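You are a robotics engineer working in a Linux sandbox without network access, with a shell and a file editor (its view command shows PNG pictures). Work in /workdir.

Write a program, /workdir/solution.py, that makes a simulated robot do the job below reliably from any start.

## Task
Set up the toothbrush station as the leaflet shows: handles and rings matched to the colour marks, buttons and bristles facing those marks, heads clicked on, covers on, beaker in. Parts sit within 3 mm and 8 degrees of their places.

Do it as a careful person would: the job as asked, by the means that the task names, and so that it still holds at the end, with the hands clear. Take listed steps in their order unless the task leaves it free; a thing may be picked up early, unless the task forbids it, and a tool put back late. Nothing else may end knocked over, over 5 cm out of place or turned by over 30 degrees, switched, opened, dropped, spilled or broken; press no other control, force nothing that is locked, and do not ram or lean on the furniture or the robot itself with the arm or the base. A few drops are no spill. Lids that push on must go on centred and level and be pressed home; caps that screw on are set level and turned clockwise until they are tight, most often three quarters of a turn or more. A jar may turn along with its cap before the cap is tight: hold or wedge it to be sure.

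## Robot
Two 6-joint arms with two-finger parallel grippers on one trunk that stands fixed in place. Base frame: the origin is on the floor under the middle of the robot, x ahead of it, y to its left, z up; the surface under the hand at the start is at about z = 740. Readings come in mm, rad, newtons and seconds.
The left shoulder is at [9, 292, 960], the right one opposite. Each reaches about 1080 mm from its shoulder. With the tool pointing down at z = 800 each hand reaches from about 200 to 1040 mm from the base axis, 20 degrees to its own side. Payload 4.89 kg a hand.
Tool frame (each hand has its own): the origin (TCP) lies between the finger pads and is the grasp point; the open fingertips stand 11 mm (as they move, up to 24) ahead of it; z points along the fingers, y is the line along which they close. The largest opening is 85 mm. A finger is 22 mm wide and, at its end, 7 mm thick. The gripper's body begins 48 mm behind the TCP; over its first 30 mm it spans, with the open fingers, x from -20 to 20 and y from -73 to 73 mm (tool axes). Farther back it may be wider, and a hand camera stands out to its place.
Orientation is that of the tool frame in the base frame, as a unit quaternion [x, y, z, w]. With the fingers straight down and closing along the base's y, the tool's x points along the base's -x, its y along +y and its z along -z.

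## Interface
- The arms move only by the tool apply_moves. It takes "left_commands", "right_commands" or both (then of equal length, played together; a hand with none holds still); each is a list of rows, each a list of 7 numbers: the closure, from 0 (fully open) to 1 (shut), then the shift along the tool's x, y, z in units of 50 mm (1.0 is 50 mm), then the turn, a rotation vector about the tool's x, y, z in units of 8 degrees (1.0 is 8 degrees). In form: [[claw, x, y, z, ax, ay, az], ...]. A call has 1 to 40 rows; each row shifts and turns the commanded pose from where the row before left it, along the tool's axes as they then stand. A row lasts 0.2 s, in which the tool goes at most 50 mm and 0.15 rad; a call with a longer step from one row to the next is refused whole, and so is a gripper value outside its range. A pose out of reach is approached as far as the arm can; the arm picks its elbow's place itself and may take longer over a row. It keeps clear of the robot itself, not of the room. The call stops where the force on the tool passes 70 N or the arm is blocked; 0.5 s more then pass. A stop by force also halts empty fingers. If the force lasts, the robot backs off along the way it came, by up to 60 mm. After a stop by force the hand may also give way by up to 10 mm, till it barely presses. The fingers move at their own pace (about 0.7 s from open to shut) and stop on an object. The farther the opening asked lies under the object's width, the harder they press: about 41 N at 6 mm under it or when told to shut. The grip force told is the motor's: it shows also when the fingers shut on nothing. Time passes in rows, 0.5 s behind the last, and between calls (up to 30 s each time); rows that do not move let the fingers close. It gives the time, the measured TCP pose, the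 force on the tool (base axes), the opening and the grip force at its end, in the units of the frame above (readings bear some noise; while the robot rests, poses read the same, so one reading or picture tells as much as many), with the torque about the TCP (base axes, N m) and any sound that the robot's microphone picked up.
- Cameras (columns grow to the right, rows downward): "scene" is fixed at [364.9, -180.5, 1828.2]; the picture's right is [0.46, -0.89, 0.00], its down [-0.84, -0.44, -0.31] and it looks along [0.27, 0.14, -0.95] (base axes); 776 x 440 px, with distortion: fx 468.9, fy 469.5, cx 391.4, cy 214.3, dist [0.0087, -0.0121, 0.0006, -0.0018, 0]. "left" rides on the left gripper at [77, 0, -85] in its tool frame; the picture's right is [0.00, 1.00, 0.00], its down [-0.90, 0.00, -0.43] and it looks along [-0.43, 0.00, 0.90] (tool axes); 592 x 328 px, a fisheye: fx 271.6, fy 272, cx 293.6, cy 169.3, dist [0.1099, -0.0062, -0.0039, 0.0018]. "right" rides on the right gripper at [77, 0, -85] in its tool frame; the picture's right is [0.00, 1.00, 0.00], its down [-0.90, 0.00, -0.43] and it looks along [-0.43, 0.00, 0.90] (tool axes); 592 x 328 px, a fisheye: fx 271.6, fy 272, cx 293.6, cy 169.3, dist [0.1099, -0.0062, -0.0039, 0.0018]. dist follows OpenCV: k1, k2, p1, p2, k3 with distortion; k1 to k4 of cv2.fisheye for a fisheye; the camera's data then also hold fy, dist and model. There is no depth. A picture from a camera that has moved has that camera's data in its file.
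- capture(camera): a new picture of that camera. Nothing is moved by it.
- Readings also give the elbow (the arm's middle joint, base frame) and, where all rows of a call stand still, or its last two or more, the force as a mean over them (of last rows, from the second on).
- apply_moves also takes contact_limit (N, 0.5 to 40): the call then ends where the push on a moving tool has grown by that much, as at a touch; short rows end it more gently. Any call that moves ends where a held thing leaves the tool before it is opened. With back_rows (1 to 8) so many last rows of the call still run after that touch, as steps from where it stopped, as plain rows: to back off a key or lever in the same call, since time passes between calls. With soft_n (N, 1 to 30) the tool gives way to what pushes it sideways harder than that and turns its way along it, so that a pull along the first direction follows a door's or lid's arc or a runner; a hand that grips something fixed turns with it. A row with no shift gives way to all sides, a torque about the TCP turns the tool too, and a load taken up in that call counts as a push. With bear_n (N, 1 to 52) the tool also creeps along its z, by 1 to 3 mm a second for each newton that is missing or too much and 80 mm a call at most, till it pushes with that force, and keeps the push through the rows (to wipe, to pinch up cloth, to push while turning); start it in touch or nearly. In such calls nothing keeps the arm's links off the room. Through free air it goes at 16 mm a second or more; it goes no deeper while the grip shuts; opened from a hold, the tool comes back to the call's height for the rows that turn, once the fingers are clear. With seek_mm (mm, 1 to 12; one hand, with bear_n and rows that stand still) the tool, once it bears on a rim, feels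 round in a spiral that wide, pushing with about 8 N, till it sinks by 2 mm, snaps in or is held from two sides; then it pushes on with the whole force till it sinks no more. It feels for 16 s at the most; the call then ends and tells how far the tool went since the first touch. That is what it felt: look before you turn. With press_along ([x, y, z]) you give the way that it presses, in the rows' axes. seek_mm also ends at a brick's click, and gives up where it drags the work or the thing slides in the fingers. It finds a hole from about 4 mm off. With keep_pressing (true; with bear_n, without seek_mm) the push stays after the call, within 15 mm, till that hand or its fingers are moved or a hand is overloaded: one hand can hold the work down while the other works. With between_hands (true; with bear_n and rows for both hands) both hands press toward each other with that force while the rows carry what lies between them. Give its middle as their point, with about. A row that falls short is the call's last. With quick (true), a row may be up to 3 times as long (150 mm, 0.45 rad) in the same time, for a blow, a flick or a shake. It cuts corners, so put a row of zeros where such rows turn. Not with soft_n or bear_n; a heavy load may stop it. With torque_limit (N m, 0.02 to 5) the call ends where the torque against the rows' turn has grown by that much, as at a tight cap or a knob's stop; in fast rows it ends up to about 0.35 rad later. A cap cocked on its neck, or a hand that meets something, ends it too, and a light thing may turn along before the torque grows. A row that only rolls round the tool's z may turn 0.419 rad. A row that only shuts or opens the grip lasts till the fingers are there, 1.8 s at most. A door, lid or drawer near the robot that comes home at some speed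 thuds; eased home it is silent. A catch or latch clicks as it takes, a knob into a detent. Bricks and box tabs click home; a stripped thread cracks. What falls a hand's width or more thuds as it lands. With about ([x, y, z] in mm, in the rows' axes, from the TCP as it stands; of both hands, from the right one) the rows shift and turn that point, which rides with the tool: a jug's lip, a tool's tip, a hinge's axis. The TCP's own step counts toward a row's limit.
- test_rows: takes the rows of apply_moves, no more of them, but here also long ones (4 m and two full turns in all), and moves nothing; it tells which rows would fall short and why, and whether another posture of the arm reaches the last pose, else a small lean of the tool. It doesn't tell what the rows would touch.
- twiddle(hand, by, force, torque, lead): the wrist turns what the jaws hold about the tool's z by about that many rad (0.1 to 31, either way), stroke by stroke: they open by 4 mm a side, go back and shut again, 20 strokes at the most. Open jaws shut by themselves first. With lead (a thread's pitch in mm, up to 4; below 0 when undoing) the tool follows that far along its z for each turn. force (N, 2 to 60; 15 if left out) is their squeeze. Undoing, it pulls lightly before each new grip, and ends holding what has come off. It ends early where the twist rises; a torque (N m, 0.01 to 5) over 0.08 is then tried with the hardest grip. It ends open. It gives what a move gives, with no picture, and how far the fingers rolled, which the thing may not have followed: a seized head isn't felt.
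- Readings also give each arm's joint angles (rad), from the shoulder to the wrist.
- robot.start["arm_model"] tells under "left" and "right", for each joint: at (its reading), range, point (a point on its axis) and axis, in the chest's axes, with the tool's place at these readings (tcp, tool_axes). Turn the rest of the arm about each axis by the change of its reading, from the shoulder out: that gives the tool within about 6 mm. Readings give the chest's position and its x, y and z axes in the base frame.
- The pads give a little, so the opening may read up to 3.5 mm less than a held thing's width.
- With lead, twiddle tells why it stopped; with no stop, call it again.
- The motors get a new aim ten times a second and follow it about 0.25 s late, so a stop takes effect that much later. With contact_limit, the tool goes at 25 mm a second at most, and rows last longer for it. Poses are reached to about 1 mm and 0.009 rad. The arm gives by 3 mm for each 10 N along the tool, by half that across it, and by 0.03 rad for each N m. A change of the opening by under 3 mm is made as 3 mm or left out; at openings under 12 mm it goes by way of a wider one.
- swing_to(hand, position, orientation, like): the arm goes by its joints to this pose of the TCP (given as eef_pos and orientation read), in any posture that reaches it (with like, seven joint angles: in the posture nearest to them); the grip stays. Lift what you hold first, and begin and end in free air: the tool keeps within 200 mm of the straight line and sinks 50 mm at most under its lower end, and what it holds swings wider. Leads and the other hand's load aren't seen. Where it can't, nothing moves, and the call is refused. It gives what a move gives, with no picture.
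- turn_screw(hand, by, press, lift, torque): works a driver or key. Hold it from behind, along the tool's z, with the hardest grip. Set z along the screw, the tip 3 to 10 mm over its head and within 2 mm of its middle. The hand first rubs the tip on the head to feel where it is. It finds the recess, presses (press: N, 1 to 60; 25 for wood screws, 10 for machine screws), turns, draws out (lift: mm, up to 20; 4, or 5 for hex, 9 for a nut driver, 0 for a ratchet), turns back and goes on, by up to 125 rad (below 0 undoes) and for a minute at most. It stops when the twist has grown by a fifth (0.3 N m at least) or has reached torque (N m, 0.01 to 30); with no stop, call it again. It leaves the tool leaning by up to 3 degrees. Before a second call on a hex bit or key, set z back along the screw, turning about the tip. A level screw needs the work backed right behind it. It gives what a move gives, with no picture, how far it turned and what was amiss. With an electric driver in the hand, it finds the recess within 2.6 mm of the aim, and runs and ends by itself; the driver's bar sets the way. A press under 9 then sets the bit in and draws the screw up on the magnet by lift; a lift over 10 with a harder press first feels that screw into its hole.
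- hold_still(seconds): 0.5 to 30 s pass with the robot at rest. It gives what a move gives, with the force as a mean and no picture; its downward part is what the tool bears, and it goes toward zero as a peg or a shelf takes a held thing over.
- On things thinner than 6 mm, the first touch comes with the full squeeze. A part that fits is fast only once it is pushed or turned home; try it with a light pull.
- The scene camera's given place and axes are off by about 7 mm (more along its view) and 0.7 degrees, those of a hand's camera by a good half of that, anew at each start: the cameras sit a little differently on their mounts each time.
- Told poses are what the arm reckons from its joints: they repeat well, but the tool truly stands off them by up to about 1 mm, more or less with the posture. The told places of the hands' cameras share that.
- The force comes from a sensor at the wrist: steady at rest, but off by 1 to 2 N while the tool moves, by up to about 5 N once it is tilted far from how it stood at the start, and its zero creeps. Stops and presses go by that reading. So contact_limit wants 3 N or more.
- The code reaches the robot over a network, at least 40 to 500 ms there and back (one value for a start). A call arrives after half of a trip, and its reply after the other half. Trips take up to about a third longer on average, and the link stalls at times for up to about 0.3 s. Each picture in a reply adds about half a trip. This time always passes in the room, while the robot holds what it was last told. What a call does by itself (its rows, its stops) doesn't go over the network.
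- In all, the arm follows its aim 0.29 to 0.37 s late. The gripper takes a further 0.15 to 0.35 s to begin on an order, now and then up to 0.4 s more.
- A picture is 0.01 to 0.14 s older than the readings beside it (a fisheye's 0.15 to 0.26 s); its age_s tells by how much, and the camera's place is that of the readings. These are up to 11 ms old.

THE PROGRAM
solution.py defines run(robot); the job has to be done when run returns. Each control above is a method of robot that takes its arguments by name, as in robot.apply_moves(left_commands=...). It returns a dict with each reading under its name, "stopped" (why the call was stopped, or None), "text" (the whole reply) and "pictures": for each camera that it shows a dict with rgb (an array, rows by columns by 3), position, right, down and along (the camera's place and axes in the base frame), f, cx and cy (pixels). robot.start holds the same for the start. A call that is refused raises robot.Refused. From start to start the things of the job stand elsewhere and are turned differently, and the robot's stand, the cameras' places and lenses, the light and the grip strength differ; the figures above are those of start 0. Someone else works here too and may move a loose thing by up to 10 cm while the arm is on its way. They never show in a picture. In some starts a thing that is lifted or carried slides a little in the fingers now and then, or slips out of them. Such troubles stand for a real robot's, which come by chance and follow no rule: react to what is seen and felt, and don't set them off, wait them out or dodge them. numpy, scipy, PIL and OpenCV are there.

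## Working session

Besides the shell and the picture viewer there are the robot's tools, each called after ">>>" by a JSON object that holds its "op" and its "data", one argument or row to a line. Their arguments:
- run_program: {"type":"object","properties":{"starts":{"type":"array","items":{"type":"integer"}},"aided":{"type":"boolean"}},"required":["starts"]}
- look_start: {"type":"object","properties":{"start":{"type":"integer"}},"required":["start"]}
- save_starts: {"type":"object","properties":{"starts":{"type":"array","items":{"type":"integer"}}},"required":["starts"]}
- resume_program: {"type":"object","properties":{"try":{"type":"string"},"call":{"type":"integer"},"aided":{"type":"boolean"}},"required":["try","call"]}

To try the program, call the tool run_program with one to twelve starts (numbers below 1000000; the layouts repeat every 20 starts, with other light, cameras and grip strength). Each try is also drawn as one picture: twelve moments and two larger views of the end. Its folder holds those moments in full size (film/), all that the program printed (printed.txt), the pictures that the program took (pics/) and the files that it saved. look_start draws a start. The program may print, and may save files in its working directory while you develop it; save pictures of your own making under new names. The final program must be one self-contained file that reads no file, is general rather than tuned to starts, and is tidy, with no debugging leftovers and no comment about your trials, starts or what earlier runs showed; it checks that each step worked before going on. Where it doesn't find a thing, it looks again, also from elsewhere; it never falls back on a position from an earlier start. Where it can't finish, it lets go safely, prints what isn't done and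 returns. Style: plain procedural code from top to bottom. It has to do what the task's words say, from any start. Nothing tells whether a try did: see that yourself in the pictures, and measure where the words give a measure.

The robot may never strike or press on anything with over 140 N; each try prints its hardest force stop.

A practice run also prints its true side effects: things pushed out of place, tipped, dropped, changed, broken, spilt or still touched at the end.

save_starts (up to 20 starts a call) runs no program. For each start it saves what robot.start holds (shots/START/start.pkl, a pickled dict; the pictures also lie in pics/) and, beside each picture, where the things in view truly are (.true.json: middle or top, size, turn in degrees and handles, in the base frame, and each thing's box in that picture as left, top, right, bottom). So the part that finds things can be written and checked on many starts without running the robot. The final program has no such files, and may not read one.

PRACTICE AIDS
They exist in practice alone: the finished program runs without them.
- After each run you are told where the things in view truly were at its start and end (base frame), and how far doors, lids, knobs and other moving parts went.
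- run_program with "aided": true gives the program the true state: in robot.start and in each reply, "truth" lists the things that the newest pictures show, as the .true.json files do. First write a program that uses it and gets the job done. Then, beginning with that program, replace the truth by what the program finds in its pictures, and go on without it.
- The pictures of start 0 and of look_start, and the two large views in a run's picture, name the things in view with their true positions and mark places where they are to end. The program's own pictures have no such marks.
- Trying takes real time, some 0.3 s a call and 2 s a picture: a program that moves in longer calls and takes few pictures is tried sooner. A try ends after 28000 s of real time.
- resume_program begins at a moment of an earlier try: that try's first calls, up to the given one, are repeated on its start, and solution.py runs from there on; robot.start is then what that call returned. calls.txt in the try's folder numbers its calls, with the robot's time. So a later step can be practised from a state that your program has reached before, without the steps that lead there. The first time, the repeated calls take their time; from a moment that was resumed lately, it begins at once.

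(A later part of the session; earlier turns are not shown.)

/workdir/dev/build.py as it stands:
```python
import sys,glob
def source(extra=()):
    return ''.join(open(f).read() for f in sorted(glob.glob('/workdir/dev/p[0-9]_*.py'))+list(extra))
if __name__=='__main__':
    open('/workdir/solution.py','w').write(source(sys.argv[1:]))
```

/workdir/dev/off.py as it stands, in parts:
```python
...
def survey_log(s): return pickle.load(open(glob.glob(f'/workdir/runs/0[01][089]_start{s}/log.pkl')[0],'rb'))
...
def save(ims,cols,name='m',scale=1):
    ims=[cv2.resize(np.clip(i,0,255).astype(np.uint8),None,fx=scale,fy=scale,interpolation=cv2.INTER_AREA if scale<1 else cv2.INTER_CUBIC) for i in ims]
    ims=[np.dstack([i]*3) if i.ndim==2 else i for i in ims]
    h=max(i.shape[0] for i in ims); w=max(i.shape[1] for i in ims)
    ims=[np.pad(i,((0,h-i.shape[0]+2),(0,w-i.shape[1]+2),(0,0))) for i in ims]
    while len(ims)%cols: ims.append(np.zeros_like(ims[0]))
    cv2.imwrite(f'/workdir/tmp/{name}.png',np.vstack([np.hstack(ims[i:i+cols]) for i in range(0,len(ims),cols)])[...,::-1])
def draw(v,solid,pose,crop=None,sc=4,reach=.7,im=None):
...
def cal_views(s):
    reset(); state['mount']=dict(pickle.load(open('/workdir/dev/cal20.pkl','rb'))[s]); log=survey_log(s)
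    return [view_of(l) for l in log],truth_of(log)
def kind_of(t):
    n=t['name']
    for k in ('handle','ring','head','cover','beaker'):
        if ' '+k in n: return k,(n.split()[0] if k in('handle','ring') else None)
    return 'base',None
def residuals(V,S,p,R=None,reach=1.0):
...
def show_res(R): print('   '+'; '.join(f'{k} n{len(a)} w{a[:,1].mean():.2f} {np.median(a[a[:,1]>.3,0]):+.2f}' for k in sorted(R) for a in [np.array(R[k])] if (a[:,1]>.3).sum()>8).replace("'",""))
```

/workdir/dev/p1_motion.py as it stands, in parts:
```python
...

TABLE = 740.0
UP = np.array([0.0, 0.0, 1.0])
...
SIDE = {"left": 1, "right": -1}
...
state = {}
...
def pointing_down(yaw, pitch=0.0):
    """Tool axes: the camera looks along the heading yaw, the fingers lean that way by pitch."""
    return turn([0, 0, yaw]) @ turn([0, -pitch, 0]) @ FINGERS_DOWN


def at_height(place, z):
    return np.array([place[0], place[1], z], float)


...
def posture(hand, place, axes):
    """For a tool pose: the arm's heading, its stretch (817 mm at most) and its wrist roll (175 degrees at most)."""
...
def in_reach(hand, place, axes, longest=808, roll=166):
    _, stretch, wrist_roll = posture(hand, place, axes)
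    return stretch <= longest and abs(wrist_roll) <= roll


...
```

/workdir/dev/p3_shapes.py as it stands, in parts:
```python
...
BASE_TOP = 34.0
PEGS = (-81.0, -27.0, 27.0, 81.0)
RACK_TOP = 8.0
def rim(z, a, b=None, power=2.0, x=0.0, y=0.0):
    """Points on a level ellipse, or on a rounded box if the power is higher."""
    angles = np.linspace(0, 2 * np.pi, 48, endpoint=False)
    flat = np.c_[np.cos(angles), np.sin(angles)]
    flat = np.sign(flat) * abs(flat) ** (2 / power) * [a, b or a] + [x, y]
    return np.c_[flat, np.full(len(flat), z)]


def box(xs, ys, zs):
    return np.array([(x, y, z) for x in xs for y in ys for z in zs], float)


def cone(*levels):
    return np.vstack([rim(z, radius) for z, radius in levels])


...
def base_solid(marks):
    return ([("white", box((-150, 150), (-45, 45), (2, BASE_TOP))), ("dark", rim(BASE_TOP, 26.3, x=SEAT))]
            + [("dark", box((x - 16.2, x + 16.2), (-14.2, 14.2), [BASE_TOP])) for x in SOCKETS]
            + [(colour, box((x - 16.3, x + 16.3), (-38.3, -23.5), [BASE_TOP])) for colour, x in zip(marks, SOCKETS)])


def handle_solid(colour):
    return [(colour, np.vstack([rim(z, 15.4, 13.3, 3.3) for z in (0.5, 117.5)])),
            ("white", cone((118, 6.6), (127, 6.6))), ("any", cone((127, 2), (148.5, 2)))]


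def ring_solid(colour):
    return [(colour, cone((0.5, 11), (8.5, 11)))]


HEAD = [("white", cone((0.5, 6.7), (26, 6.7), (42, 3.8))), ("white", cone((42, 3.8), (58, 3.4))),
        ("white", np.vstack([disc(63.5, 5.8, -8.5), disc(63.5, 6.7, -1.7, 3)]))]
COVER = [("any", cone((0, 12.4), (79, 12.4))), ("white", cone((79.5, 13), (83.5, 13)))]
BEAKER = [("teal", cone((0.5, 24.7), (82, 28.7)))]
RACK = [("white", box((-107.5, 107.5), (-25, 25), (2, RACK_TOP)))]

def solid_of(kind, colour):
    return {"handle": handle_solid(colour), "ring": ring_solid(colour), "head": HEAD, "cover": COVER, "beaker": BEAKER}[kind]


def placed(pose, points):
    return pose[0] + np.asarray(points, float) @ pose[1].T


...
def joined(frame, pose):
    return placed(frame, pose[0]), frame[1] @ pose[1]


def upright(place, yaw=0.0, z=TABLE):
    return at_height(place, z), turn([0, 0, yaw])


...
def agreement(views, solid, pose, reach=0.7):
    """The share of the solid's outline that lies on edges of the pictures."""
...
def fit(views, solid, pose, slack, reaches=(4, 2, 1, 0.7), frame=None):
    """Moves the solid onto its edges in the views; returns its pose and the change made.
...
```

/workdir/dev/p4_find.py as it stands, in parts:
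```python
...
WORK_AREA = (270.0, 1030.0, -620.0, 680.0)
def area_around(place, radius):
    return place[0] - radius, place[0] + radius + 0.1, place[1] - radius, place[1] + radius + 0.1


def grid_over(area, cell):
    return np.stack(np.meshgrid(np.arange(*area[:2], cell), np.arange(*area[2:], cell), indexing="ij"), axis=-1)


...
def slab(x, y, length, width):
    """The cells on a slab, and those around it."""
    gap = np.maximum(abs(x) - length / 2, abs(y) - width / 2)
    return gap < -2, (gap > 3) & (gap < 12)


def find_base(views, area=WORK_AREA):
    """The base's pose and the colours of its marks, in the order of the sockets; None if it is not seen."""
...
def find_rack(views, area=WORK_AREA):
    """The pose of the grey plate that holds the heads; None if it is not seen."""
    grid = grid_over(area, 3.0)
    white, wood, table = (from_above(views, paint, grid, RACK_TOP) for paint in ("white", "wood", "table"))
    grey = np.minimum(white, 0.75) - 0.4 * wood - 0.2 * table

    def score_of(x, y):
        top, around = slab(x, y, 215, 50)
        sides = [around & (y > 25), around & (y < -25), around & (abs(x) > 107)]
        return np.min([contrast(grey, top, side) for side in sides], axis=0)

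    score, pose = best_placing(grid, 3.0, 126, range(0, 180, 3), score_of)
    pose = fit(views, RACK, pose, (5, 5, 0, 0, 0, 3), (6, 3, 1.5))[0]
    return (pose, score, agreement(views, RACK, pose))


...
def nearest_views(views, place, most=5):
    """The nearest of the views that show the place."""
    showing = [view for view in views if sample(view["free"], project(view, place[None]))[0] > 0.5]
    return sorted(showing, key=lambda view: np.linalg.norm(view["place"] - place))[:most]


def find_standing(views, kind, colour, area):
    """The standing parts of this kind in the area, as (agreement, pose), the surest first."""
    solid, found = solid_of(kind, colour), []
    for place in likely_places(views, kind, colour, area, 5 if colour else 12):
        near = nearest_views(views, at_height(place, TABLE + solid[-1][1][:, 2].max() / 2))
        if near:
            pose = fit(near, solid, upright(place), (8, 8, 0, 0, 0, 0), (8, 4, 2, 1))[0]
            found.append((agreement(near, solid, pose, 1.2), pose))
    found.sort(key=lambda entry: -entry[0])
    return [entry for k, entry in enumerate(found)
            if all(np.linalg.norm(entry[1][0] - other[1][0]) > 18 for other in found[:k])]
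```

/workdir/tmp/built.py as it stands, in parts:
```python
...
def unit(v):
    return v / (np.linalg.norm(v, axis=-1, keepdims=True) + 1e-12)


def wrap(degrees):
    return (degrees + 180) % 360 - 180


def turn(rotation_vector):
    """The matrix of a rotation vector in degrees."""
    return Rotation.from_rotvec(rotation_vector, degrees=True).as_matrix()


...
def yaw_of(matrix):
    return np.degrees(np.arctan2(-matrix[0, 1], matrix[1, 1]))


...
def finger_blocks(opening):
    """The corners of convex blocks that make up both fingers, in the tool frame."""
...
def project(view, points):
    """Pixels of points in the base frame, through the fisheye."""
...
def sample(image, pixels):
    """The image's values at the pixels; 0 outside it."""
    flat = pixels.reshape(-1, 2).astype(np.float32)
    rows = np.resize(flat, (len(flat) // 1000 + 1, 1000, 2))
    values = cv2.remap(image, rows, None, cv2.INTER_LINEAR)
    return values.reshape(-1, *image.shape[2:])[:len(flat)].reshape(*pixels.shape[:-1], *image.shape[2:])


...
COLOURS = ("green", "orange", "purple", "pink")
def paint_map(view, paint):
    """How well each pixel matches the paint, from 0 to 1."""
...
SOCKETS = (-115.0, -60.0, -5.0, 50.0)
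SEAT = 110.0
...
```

View /workdir/tmp/m.png

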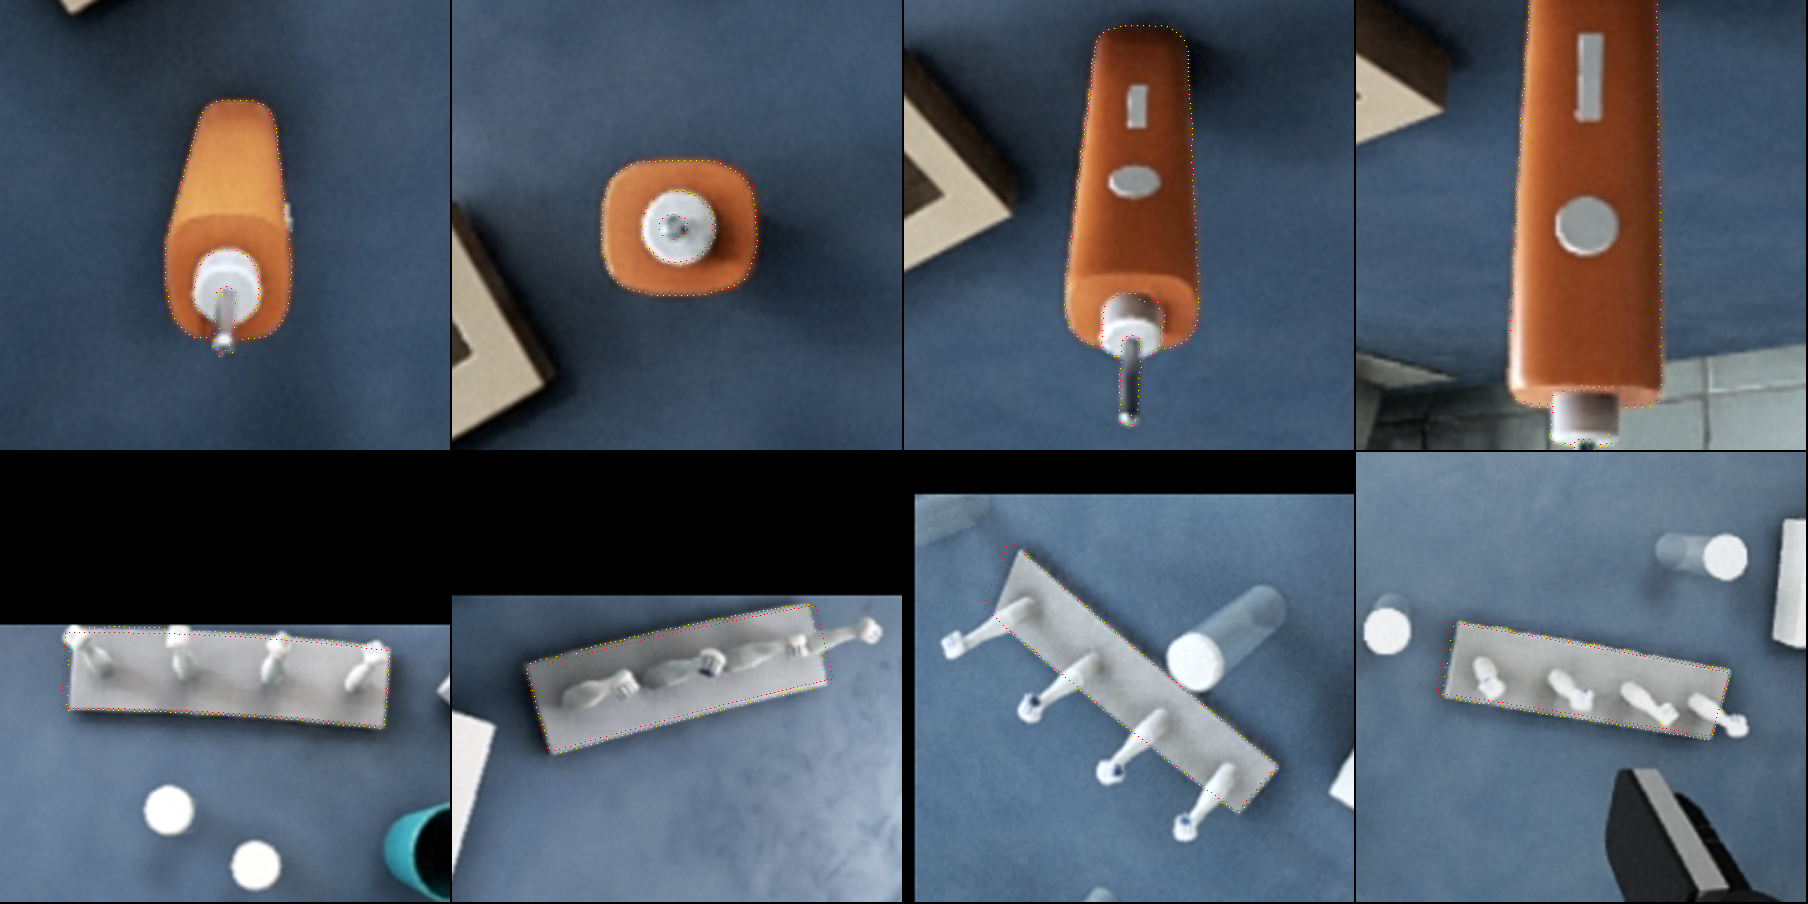

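```bash
cd /workdir && python3 - <<'E'
s=open('dev/p3_shapes.py').read()
s=s.replace('rim(z, 15.4, 13.3, 3.3)','rim(z, 15.5, 13.5, 3.3)').replace('cone((0.5, 11), (8.5, 11)))]','cone((0.5, 10.9), (8.5, 10.9))), ("any", rim(8.3, 7.4))]')
s=s.replace('cone((0, 12.4), (79, 12.4))), ("white", cone((79.5, 13), (83.5, 13)))','cone((0, 12.6), (79, 12.6))), ("white", cone((78.8, 13.2), (83.8, 13.2)))')
s=s.replace('box((-107.5, 107.5), (-25, 25), (2, RACK_TOP))','box((-104.7, 104.7), (-27, 27), (5, RACK_TOP))').replace('PEGS = (-81.0, -27.0, 27.0, 81.0)','PEGS = (-82.5, -27.5, 27.5, 82.5)')
s=s.replace('cone((0.5, 24.7), (82, 28.7)))]','cone((0.5, 24.7), (82, 28.7))), ("any", rim(82, 27))]')
s=s.replace('''def placed(pose''','''def length_of(solid):
    return max(points[:, 2].max() for _, points in solid)


def placed(pose''')
open('dev/p3_shapes.py','w').write(s)
s=open('dev/p4_find.py').read()
s=s.replace('''        top, around = slab(x, y, 215, 50)
        sides = [around & (y > 25), around & (y < -25), around & (abs(x) > 107)]''','''        top, around = slab(x, y, 210, 54)
        sides = [around & (y > 27), around & (y < -27), around & (abs(x) > 105)]''')
s=s.replace('''    pose = fit(views, RACK, pose, (5, 5, 0, 0, 0, 3), (6, 3, 1.5))[0]
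    return (pose, score, agreement(views, RACK, pose))
''','''    return fit(views, RACK, pose, (5, 5, 0, 0, 0, 3), (6, 3, 1.5))[0] if score > 0.15 else None
''')
s=s.replace("TABLE + solid[-1][1][:, 2].max() / 2","TABLE + length_of(solid) / 2")
s+='''

def best_yaw(views, solid, pose, yaws):
    """Of the fits that start with the solid turned by these yaws, the one that agrees best."""
    starts = [fit(views, solid, (pose[0], pose[1] @ turn([0, 0, yaw])), (2, 2, 0, 0, 0, 10), (2, 1))[0] for yaw in yaws]
    best = max(starts, key=lambda start: agreement(views, solid, start, 0.5))
    return fit(views, solid, best, (2, 2, 0.3, 0, 0, 15), (1.2, 1, 0.7))[0]


def button_seen(views, colour, pose):
    """From about 1 if the views show the handle's white button and bar on its front, to about -1 if on its back."""
    sums = np.zeros(2)
    for view in views:
        for side in (1, -1):
            facing = -side * unit(view["place"] - placed(pose, [0, 0, 70])) @ pose[1][:, 1]
            pixels = project(view, placed(pose, [[(x, -13.6 * side, z) for z in (44, 51, 58, 83, 86, 89)] for x in (-9.5, 0, 9.5)]))
            if facing > 0.15 and sample(view["free"], pixels).min() > 0.5:
                left, middle, right = sample(paint_map(view, colour), pixels)
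                flanks = np.minimum(left, right)
                sums += facing * np.array([side * np.mean(flanks * (1 - 2 * middle)), np.mean(flanks)])
    return sums[0] / (sums[1] + 0.1)


def with_yaw(views, kind, colour, pose):
    """The pose of a standing handle or head with its yaw measured."""
    if kind == "head":
        return best_yaw(views, HEAD, pose, range(0, 360, 24))
    if kind == "handle":
        pose = best_yaw(views, handle_solid(colour), pose, range(0, 180, 20))
        return pose if button_seen(views, colour, pose) > 0 else (pose[0], pose[1] @ turn([0, 0, 180]))
    return pose
'''
open('dev/p4_find.py','w').write(s)
E
cat > tmp/a.py <<'E'
exec(open('/workdir/dev/off.py').read())
R={};RB={}
for s in range(int(sys.argv[1]),20,2):
    V,T=cal_views(s); out=f'{s:2d}'; t0=time.time()
    for kind,cols,n in (('ring',COLOURS,1),('beaker',[None],1),('cover',[None],4)):
        lo,hi,er=9,0,0
        for c in cols:
            F=find_standing(V[:8],kind,c,WORK_AREA); pl=np.array([f[1][0][:2] for f in F]); sc=np.array([f[0] for f in F])
            tt=np.array([t['centre'][:2] for t in T if kind_of(t)==(kind,c)])
            d=np.linalg.norm(pl[:,None]-tt[None],axis=2)
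            for k in range(len(tt)):
                j=d[:,k].argmin(); lo=min(lo,sc[j] if d[j,k]<8 else 0); er=max(er,d[j,k])
            false=d.min(1)>8
            if false.any(): hi=max(hi,sc[false].max())
            if kind=='beaker': residuals(nearest_views(V,F[0][1][0]),BEAKER,F[0][1],RB,2)
        out+=f' | {kind} {lo:.2f}/{hi:.2f} e{er:.0f}'
    p=find_rack(V[:8]); out+=f' rack {agreement(V[:8],RACK,p):.2f}'
    for t in T:
        k,c=kind_of(t)
        if k=='handle':
            W=nearest_views(V[:8],np.array(t['centre']),4); q=with_yaw(W,k,c,upright(t['centre'],0)); out+=f" H{wrap(yaw_of(q[1])-t['yaw']):+.0f}({button_seen(W,c,q):.1f})"
        if k=='head':
            c0=min([placed(p,[x,0,8]) for x in PEGS],key=lambda q:np.linalg.norm(q-t['centre'])); W=nearest_views(V[:8],np.array(t['centre']),4)
            q=with_yaw(W,k,c,(c0,np.eye(3))); out+=f" h{wrap(yaw_of(q[1])-t['yaw']):+.0f}({agreement(W,HEAD,q):.2f} {np.linalg.norm(q[0]-c0):.1f})"
    print(out,f'{time.time()-t0:.0f}s')
show_res(RB)
E
export OMP_NUM_THREADS=1; (python3 tmp/a.py 0 > tmp/o0 & python3 tmp/a.py 1 > tmp/o1; wait; cat tmp/o0 tmp/o1 | sort -n)
```

```text
   (0.5, rim) n1183 w0.63 -0.40; (7.5, side) n312 w0.67 +0.14; (22.5, side) n331 w0.69 +0.14; (37.5, side) n334 w0.70 +0.21; (52.5, side) n322 w0.68 +0.10; (67.5, side) n323 w0.64 -0.16; (82.0, rim) n5756 w0.84 -0.34; (82.5, side) n149 w0.73 -0.44
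   (0.5, rim) n1194 w0.62 -0.33; (7.5, side) n349 w0.69 +0.28; (22.5, side) n360 w0.72 +0.18; (37.5, side) n333 w0.72 +0.16; (52.5, side) n337 w0.71 +0.18; (67.5, side) n325 w0.67 -0.10; (82.0, rim) n5304 w0.83 -0.27; (82.5, side) n140 w0.68 -0.82
 0 | ring 0.57/0.28 e1 | beaker 0.63/0.00 e2 | cover 0.54/0.20 e1 rack 0.72 H+4(0.9) H+0(0.8) H-6(0.1) H+1(0.8) h-2(0.34 0.9) h+3(0.37 0.9) h+0(0.35 0.7) 4s
 1 | ring 0.47/0.34 e2 | beaker 0.61/0.00 e2 | cover 0.56/0.41 e2 rack 0.69 H+175(0.0) H-3(0.6) H+3(0.9) H+180(0.0) h+5(0.50 0.7) h+0(0.47 0.7) h+2(0.61 0.7) 4s
 2 | ring 0.48/0.26 e1 | beaker 0.62/0.00 e1 | cover 0.52/0.27 e2 rack 0.73 H+0(0.9) H+1(0.9) H+1(0.9) H+0(0.9) h+1(0.48 0.7) h+1(0.37 0.3) 4s
 3 | ring 0.45/0.30 e2 | beaker 0.60/0.00 e2 | cover 0.53/0.17 e1 rack 0.67 H-3(0.9) H+8(0.9) H-10(0.4) H-2(0.9) h+1(0.49 0.7) h-4(0.38 0.7) 4s
 4 | ring 0.48/0.33 e3 | beaker 0.55/0.00 e2 | cover 0.49/0.21 e2 rack 0.62 H+6(0.8) H+4(0.7) H+5(0.8) H-5(0.8) h+2(0.54 0.9) h-3(0.48 1.2) 4s
 5 | ring 0.58/0.26 e1 | beaker 0.63/0.00 e1 | cover 0.47/0.28 e2 rack 0.73 H+0(0.7) H+4(0.8) H+9(0.9) H-2(0.8) h+1(0.43 0.6) h-1(0.39 0.6) h-7(0.35 0.2) 4s
 6 | ring 0.43/0.24 e2 | beaker 0.60/0.00 e2 | cover 0.51/0.20 e2 rack 0.70 H-2(0.9) H-0(0.9) H-2(0.9) H+1(0.9) h+90(0.35 3.5) h-84(0.28 2.0) 4s
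 7 | ring 0.62/0.34 e1 | beaker 0.57/0.00 e0 | cover 0.56/0.47 e1 rack 0.66 H+5(0.7) H+5(0.7) H+7(0.9) H+1(0.1) h-0(0.41 0.9) h-5(0.54 1.1) 4s
 8 | ring 0.51/0.27 e3 | beaker 0.56/0.00 e1 | cover 0.54/0.21 e2 rack 0.71 H+8(0.9) H-2(0.9) H+161(0.4) H+1(0.7) h-6(0.42 0.6) h-2(0.33 0.9) 4s
 9 | ring 0.56/0.27 e2 | beaker 0.65/0.00 e1 | cover 0.53/0.23 e2 rack 0.67 H+2(0.9) H-1(0.9) H-9(0.9) H-1(0.8) h+5(0.41 0.6) h-6(0.32 0.4) 4s
10 | ring 0.55/0.28 e2 | beaker 0.65/0.00 e2 | cover 0.55/0.31 e2 rack 0.72 H-1(0.8) H+0(0.8) H-3(0.9) H-0(0.8) h+1(0.39 0.6) h-2(0.30 0.6) h-1(0.43 0.8) 4s
11 | ring 0.35/0.26 e3 | beaker 0.59/0.00 e1 | cover 0.48/0.15 e2 rack 0.68 H-1(0.8) H+3(0.8) H+4(0.9) H+179(0.1) h-3(0.54 0.5) h-7(0.31 0.5) 4s
12 | ring 0.48/0.26 e2 | beaker 0.60/0.00 e1 | cover 0.51/0.20 e2 rack 0.67 H+3(0.9) H-1(0.9) H+7(0.5) H+1(0.4) h-3(0.25 1.1) h-153(0.17 0.8) 4s
13 | ring 0.40/0.26 e2 | beaker 0.54/0.00 e2 | cover 0.53/0.17 e2 rack 0.65 H-3(0.9) H+1(0.9) H-3(0.9) H-2(0.7) h+0(0.50 1.1) h-4(0.49 0.9) 4s
14 | ring 0.59/0.37 e3 | beaker 0.69/0.00 e2 | cover 0.58/0.17 e2 rack 0.68 H+2(0.9) H+0(0.7) H-164(0.1) H-0(0.7) h-1(0.46 0.5) h-2(0.40 0.4) 4s
15 | ring 0.50/0.28 e2 | beaker 0.62/0.00 e2 | cover 0.50/0.23 e2 rack 0.72 H+1(0.7) H-1(0.4) H+0(0.9) H-2(0.9) h-4(0.39 0.6) h+10(0.34 0.6) 4s
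16 | ring 0.58/0.28 e2 | beaker 0.61/0.00 e1 | cover 0.52/0.27 e2 rack 0.72 H-3(0.9) H-2(0.9) H+3(0.9) H-1(0.9) h+2(0.65 1.0) h-2(0.54 0.7) 4s
17 | ring 0.60/0.28 e1 | beaker 0.68/0.00 e1 | cover 0.59/0.23 e1 rack 0.70 H-1(0.8) H-0(0.9) H-1(0.8) H+2(0.7) h+2(0.36 0.7) h-9(0.28 0.8) 4s
18 | ring 0.53/0.26 e1 | beaker 0.67/0.00 e1 | cover 0.61/0.26 e1 rack 0.72 H-11(0.1) H+3(0.9) H-7(0.8) H-3(0.6) h-5(0.49 0.9) h-4(0.49 1.0) 4s
19 | ring 0.49/0.31 e1 | beaker 0.60/0.00 e1 | cover 0.58/0.42 e1 rack 0.69 H-1(0.9) H+2(0.8) H-1(0.8) H+2(0.8) h-6(0.54 0.7) h-3(0.47 0.7) h-1(0.38 0.5) 4s
```

```bash
cd /workdir
cat > dev/p5_plan.py <<'E'


# ---------------------------------------------------------------- obstacles

CELL = 4.0
LEVELS = np.arange(6.0, 270.0, 8.0)


def carve(views, area=WORK_AREA):
    """Notes the space through which the views see the bare table."""
    grid = grid_over(WORK_AREA, CELL)
    clear = state.setdefault("clear", np.zeros((*grid.shape[:2], len(LEVELS)), np.float32))
    chosen = np.all((grid >= area[::2]) & (grid <= area[1::2]), axis=-1)
    points = np.concatenate(np.broadcast_arrays(grid[chosen][:, None], np.zeros((len(LEVELS), 2)))[:1]
                            + (np.broadcast_to(TABLE + LEVELS[:, None], (chosen.sum(), len(LEVELS), 1)),), axis=-1)
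    for view in views:
        bare = cv2.erode(paint_map(view, "table") * view["free"], np.ones((2, 2), np.uint8))
        clear[chosen] += sample(bare, project(view, points))


def footprint(points, grid, margin=0.0):
    """The cells of the grid that lie under the points' hull, or within the margin of it."""
    corners = cv2.convexHull(np.float32(points[:, :2]))[:, 0]
    sides = unit(np.roll(corners, -1, axis=0) - corners)[:, ::-1] * [1, -1]
    near = np.all((grid > corners.min(axis=0) - margin) & (grid < corners.max(axis=0) + margin), axis=-1)
    near[near] = (grid[near] @ sides.T - np.sum(sides * corners, axis=1)).max(axis=1) < margin
    return near


def heights_over(grid, ignored=()):
    """How high the things on the table stand over each cell: the known ones, and all that was not seen through."""
    seen_through = state["clear"] > 1.5
    seen_through[..., -1] = True
    unknown = np.where(seen_through[..., 0], 0.0, LEVELS[seen_through.argmax(axis=-1)])
    cells = np.moveaxis((grid - WORK_AREA[::2]) / CELL, -1, 0)
    heights = ndimage.map_coordinates(ndimage.grey_opening(unknown, 3), cells, order=0, mode="nearest")
    things = [thing for thing in state["things"] if thing["pose"]]
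    for thing in things:
        heights[footprint(placed(thing["pose"], np.vstack([points for _, points in thing["solid"]])), grid, 14)] = 0
    for thing in things:
        if not any(thing is other for other in ignored):
            for _, points in thing["solid"]:
                points = placed(thing["pose"], points)
                under = footprint(points, grid, 0.5)
                heights[under] = np.maximum(heights[under], points[:, 2].max() - TABLE)
    return heights


def clearance_near(place, ignored):
    """A function that tells how far points near the place stay from everything but the table and the ignored things."""
    grid = grid_over(area_around(place, 180), 3.0)
    levels = np.arange(0.0, 290.0, 3.0)
    free = heights_over(grid, ignored)[..., None] <= levels
    field = (ndimage.distance_transform_edt(free) - ndimage.distance_transform_edt(~free, sampling=(1, 1, 1))) * 3.0
    origin = at_height(grid[0, 0], TABLE)
    return lambda points: ndimage.map_coordinates(field, ((points - origin) / 3.0).T, order=1, cval=50.0).min() - 1.0


def gripper_points(opening):
    """Points on the outside of the fingers, the gripper's body, the camera and the wrist, in the tool frame."""
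    clouds = [cone(*[(z, 42) for z in range(-78, -190, -16)], (-78, 30), (-200, 60), (-240, 75))[::2],
              box(range(45, 101, 11), range(-24, 25, 12), (-62, -85, -110))]
    for block in finger_blocks(opening):
        side = block[:len(block) // 2]
        loop = np.linspace(side, np.roll(side, -1, axis=0), 7).reshape(-1, 3)
        clouds += [loop * [share, 1, 1] for share in (-1, -0.5, 0, 0.5, 1)]
    return np.vstack(clouds)


# ---------------------------------------------------------------- choosing grips

# For each kind: how high over its foot the TCP holds it, its width there, and how far under that the fingers are told to close.
GRIPS = {"handle": (119.0, 27.0, 9.0), "ring": (26.7, 22.0, 4.0), "head": (32.0, 13.5, 13.5),
         "cover": (75.0, 26.0, 4.0), "beaker": (75.0, 57.0, 4.0)}
# For each kind: how high over its place its foot is clear of what takes it.
ENTRY = {"handle": 20.0, "ring": 31.0, "head": 22.0, "cover": 79.0, "beaker": 12.0}


def open_width(kind, width):
    return width + (15 if kind == "head" else 11)


def tool_on(pose, kind, yaw, pitch):
    """The pose of the tool that holds a standing part, turned by yaw against the part."""
    raised = 9 * abs(np.sin(np.radians(pitch))) if kind == "ring" else 0.0
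    return joined(pose, (UP * (GRIPS[kind][0] + raised), pointing_down(yaw, pitch)))


def merit_of(hand, tool, rise, room):
    """How good a tool pose is, by its clearance and by how easily the arm reaches it and rises from it."""
    if not in_reach(hand, *tool) or not in_reach(hand, tool[0] + UP * rise, tool[1]):
        return -np.inf
    _, stretch, roll = posture(hand, at_height(tool[0], TRAVEL_HEIGHT), tool[1])
    return (min(room, 6) * 3 + min(room, 15) * 0.3 - max(0, stretch - 780) * 0.04 - max(0, abs(roll) - 140) * 0.05
            - max(0, -SIDE[hand] * tool[0][1]) * 0.004)


def plan_move(part, goal, at_goal, hands=tuple(SIDE)):
    """The best way to bring a standing part to the goal pose: a dict with the hand, the grip and the goal, or None."""
    kind = part["kind"]
    room_here, room_there = clearance_near(part["pose"][0], [part]), clearance_near(goal[0], [part] + at_goal)
    yaws = range(0, 360, 90 if kind == "handle" else 15)
    best = None
    for pitch in (0, 10, -10, 20, -20, 30, -30):
        ends = []
        for pose, room, rise in ((part["pose"], room_here, 45), (goal, room_there, ENTRY[kind] + 10)):
            merits = {}
            for yaw in yaws:
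                width = GRIPS[kind][1] + (4 if kind == "handle" and yaw % 180 else 0)
                tool = tool_on(pose, kind, yaw, pitch)
                clear = room(placed(tool, gripper_points(open_width(kind, width))))
                merits.update({(hand, yaw): (merit_of(hand, tool, rise, clear), clear, width) for hand in hands})
            ends.append(merits)
        for (hand, yaw), (merit, clear, width) in ends[0].items():
            for last_yaw in [yaw] if kind in ("handle", "head") else yaws:
                last_merit, last_clear, _ = ends[1][hand, last_yaw]
                total = merit + last_merit - abs(pitch) * (0.3 if kind == "ring" else 0.15) - abs(np.sin(np.radians(last_yaw))) * 1.5
                if total > (best["merit"] if best else -np.inf):
                    best = {"merit": total, "hand": hand, "yaw": yaw, "last yaw": last_yaw, "pitch": pitch,
                            "width": width, "clearance": min(clear, last_clear)}
    return best
E
sed -i 's/^TABLE = 740.0/TABLE = 740.0\nTRAVEL_HEIGHT = 1050.0/' dev/p1_motion.py
cat > tmp/a.py <<'E'
exec(open('/workdir/dev/off.py').read())
ims=[]
for s in range(int(sys.argv[1]),20,2):
    V,T=cal_views(s); state.pop('clear',None); t0=time.time(); carve(V); t1=time.time()
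    base,marks=find_base(V[:8]); rack=find_rack(V[:8])
    th=[dict(kind='base',solid=base_solid(marks),pose=base),dict(kind='rack',solid=RACK,pose=rack)]
    for t in T:
        k,c=kind_of(t)
        if k not in('base','head'): th.append(dict(kind=k,colour=c,solid=solid_of(k,c),pose=upright(t['centre'],t['yaw'])))
    for x in PEGS: th.append(dict(kind='head',colour=None,solid=HEAD,pose=with_yaw(nearest_views(V,placed(rack,[x,0,40]),4),'head',None,(placed(rack,[x,0,8]),np.eye(3)))))
    state['things']=th
    H=heights_over(grid_over(WORK_AREA,4.0)); ims.append(cv2.applyColorMap(np.clip(np.sqrt(H/260)*255,0,255).astype(np.uint8),cv2.COLORMAP_TURBO)[::-1,::-1,::-1])
    pickle.dump((th,state['clear']),open(f'tmp/things{s}.pkl','wb'))
pickle.dump(ims,open(f'tmp/ims{sys.argv[1]}.pkl','wb')); print(t1-t0)
E
export OMP_NUM_THREADS=1; (python3 tmp/a.py 0 & python3 tmp/a.py 1; wait); python3 -c "
exec(open('/workdir/dev/off.py').read())
a,b=[pickle.load(open(f'tmp/ims{k}.pkl','rb')) for k in (0,1)]; save([x for p in zip(a,b) for x in p],4,scale=1.3)"
```

```text
3.063765525817871
3.1765105724334717
```

View /workdir/tmp/m.png

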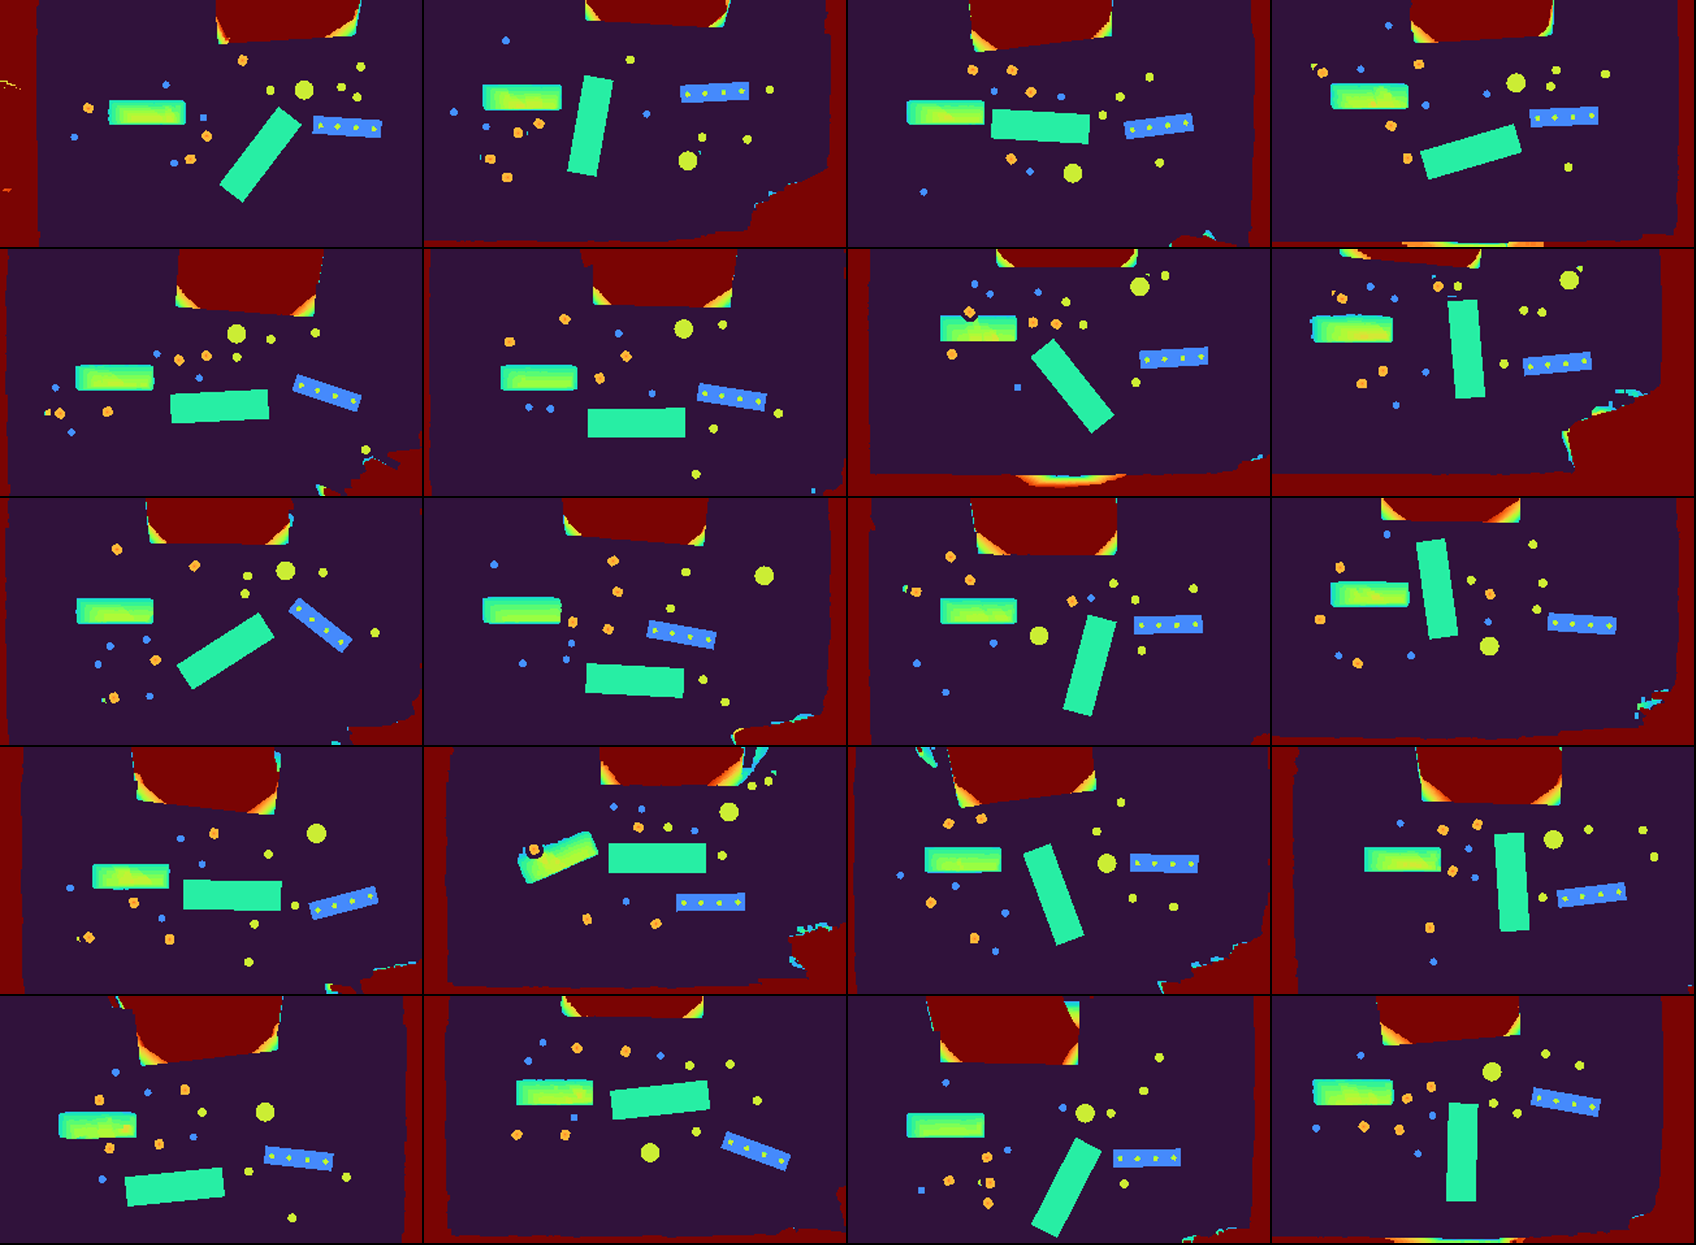

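```bash
cd /workdir && cat > tmp/a.py <<'E'
exec(open('/workdir/dev/off.py').read())
OFF=dict(handle=14,ring=132,head=141,cover=132)
for s in range(int(sys.argv[1]),20,2):
    th,state['clear']=pickle.load(open(f'tmp/things{s}.pkl','rb')); state['things']=th; base=th[0]['pose']; out=f'{s:2d}'; stacks={k:[] for k in range(5)}; t0=time.time()
    for kind in ('handle','ring','head','cover','beaker'):
        left=[t for t in th if t['kind']==kind]; out+=' |'
        for k in (range(4) if kind!='beaker' else [4]):
            goal=joined(base,(np.array([SOCKETS[k],0,OFF[kind]] if k<4 else [SEAT,0,22]),np.eye(3)))
            opts=[(plan_move(t,goal,stacks[k]),t) for t in left if t['colour'] in (None,COLOURS[k%4])]
            opts=[o for o in opts if o[0]]
            if not opts: out+=' NONE'; continue
            p,t=max(opts,key=lambda o:o[0]['merit']); left=[x for x in left if x is not t]; t['pose']=goal; stacks[k].append(t)
            out+=f" {p['hand'][0]}{p['clearance']:.0f}"+(f"p{p['pitch']}" if p['pitch'] else '')+(f"y{p['last yaw']}" if p['last yaw']%180 else '')
    print(out,f'{time.time()-t0:.0f}s',flush=True)
E
export OMP_NUM_THREADS=1; (python3 tmp/a.py 0 > tmp/o0 & python3 tmp/a.py 1 > tmp/o1; wait; cat tmp/o0 tmp/o1 | sort -n); python3 -c "
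exec(open('/workdir/dev/off.py').read())
ims=[]
for s in (6,13):
    L=survey_log(s); ims+=[L[k]['pic']['rgb'] for k in (4,5,7)]
save(ims,3)"
```

```text
 0 | r27 l31 r31 r14p10 | l6p10 l20 r10p10 l18 | r9 r9 r9 r9 | r22 r29 r29 r29 | r18p10 28s
 1 | l27 l27 l17 l10 | l31 l16 l31 l31 | l9y165 r9 r9 r9 | l18 l30p10 r29 r29 | l20p10 28s
 2 | l6p10 l28 l24 l17 | l31 l13 l11 l15 | l9 r9 r9 r9 | l19 r29 r29 r29 | r19p10 27s
 3 | l34 l30 l21 l7p10 | l16 l15p10 l19 l16 | r9 r9 r9 r9 | r35 r18 r30 r30 | r18p10 27s
 4 | l8p-10 l29 l15 l31 | l15p10 l18p10 l8 l5 | r9 r9 r9 r9 | r32 r18 r13 r15p20 | r19p10 27s
 5 | l43 l31 l31 l31 | l13 l24 l19 l17 | r9 r9 r9 r9y330 | r23 r29 r29 r29 | r16p10 26s
 6 | l33 l30 l30 l8 | l24 l19 l30 l17p10 | r9 r9 r9 r9y165 | r36 r27 r15p10 l16 | r15p10 24s
 7 | l20 l18p10 l24 l26 | l30 l11 l25 l20 | l9y165 l9 r9 r9y165 | l33 r18p10 r29 l-1p10 | r19p10 24s
 8 | l49 l30 l14p10 l30 | l12 l18 l30 l27 | r9 r9 r9 r9 | r21 r29 r29 r29 | r19p10 26s
 9 | l40 l31 l13p10 l31 | l31 l17p10 l31 l20 | l9 l9 r9 r9 | l34 r29 r16 r29 | r19p10 28s
10 | l32 l24 r25 l31 | l30 r11p10 l19 l30 | r9 r9 r9 r9y210 | r25 r30 r30 r30 | l18p10 27s
11 | l49 l30 l30 l30 | l18p10 l20 l21p10 l14 | r9 r9 l9y345 l9 | l27 l25 l17p20 r18p-30 | l10p10y225 26s
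12 | l32 l31 l6p-30 l31 | l10 l30 l27 l17 | r9 r9 r9 r9y165 | r36 r26 r19 r29 | r19p10 27s
13 | l19 l31 l29 r31 | l31 l16p10 l-2 r7 | r9 r9 r9 r9 | r21 r29 r15 r11 | r19p10 27s
14 | l13p10y270 l31 l31 l31 | l14 l17 l30 l30 | r9 r9 r9 r9y165 | r35 r29 r29 r29 | r19p10 27s
15 | l24 r30 l30 l22 | l30 r13 l19 l12 | r9 r9 r9 r9y345 | r36 r30 r24 r30 | r19p10 29s
16 | l46 l30 l30 l30 | l18 l29 l17 l25 | r9 r9 r9 r9 | l18 r29 l29 r29 | l19p10 28s
17 | l49 l30 l30 l14p10 | l19 r18 l24 l-4 | r9 r9 r9 r9 | r35 r16 r29 r29 | r19p10 27s
18 | l49 l17 l21 l11 | l7 l9 l20 l21 | r9 r9 r9 r9y15 | r36 r29 r29 r28 | l18p10 23s
19 | l48 l31 l19 l31 | l16 l23 l25 l11 | r9 r9 r9 r9 | l21 l30 r30 r30 | l18p10y210 22s
```

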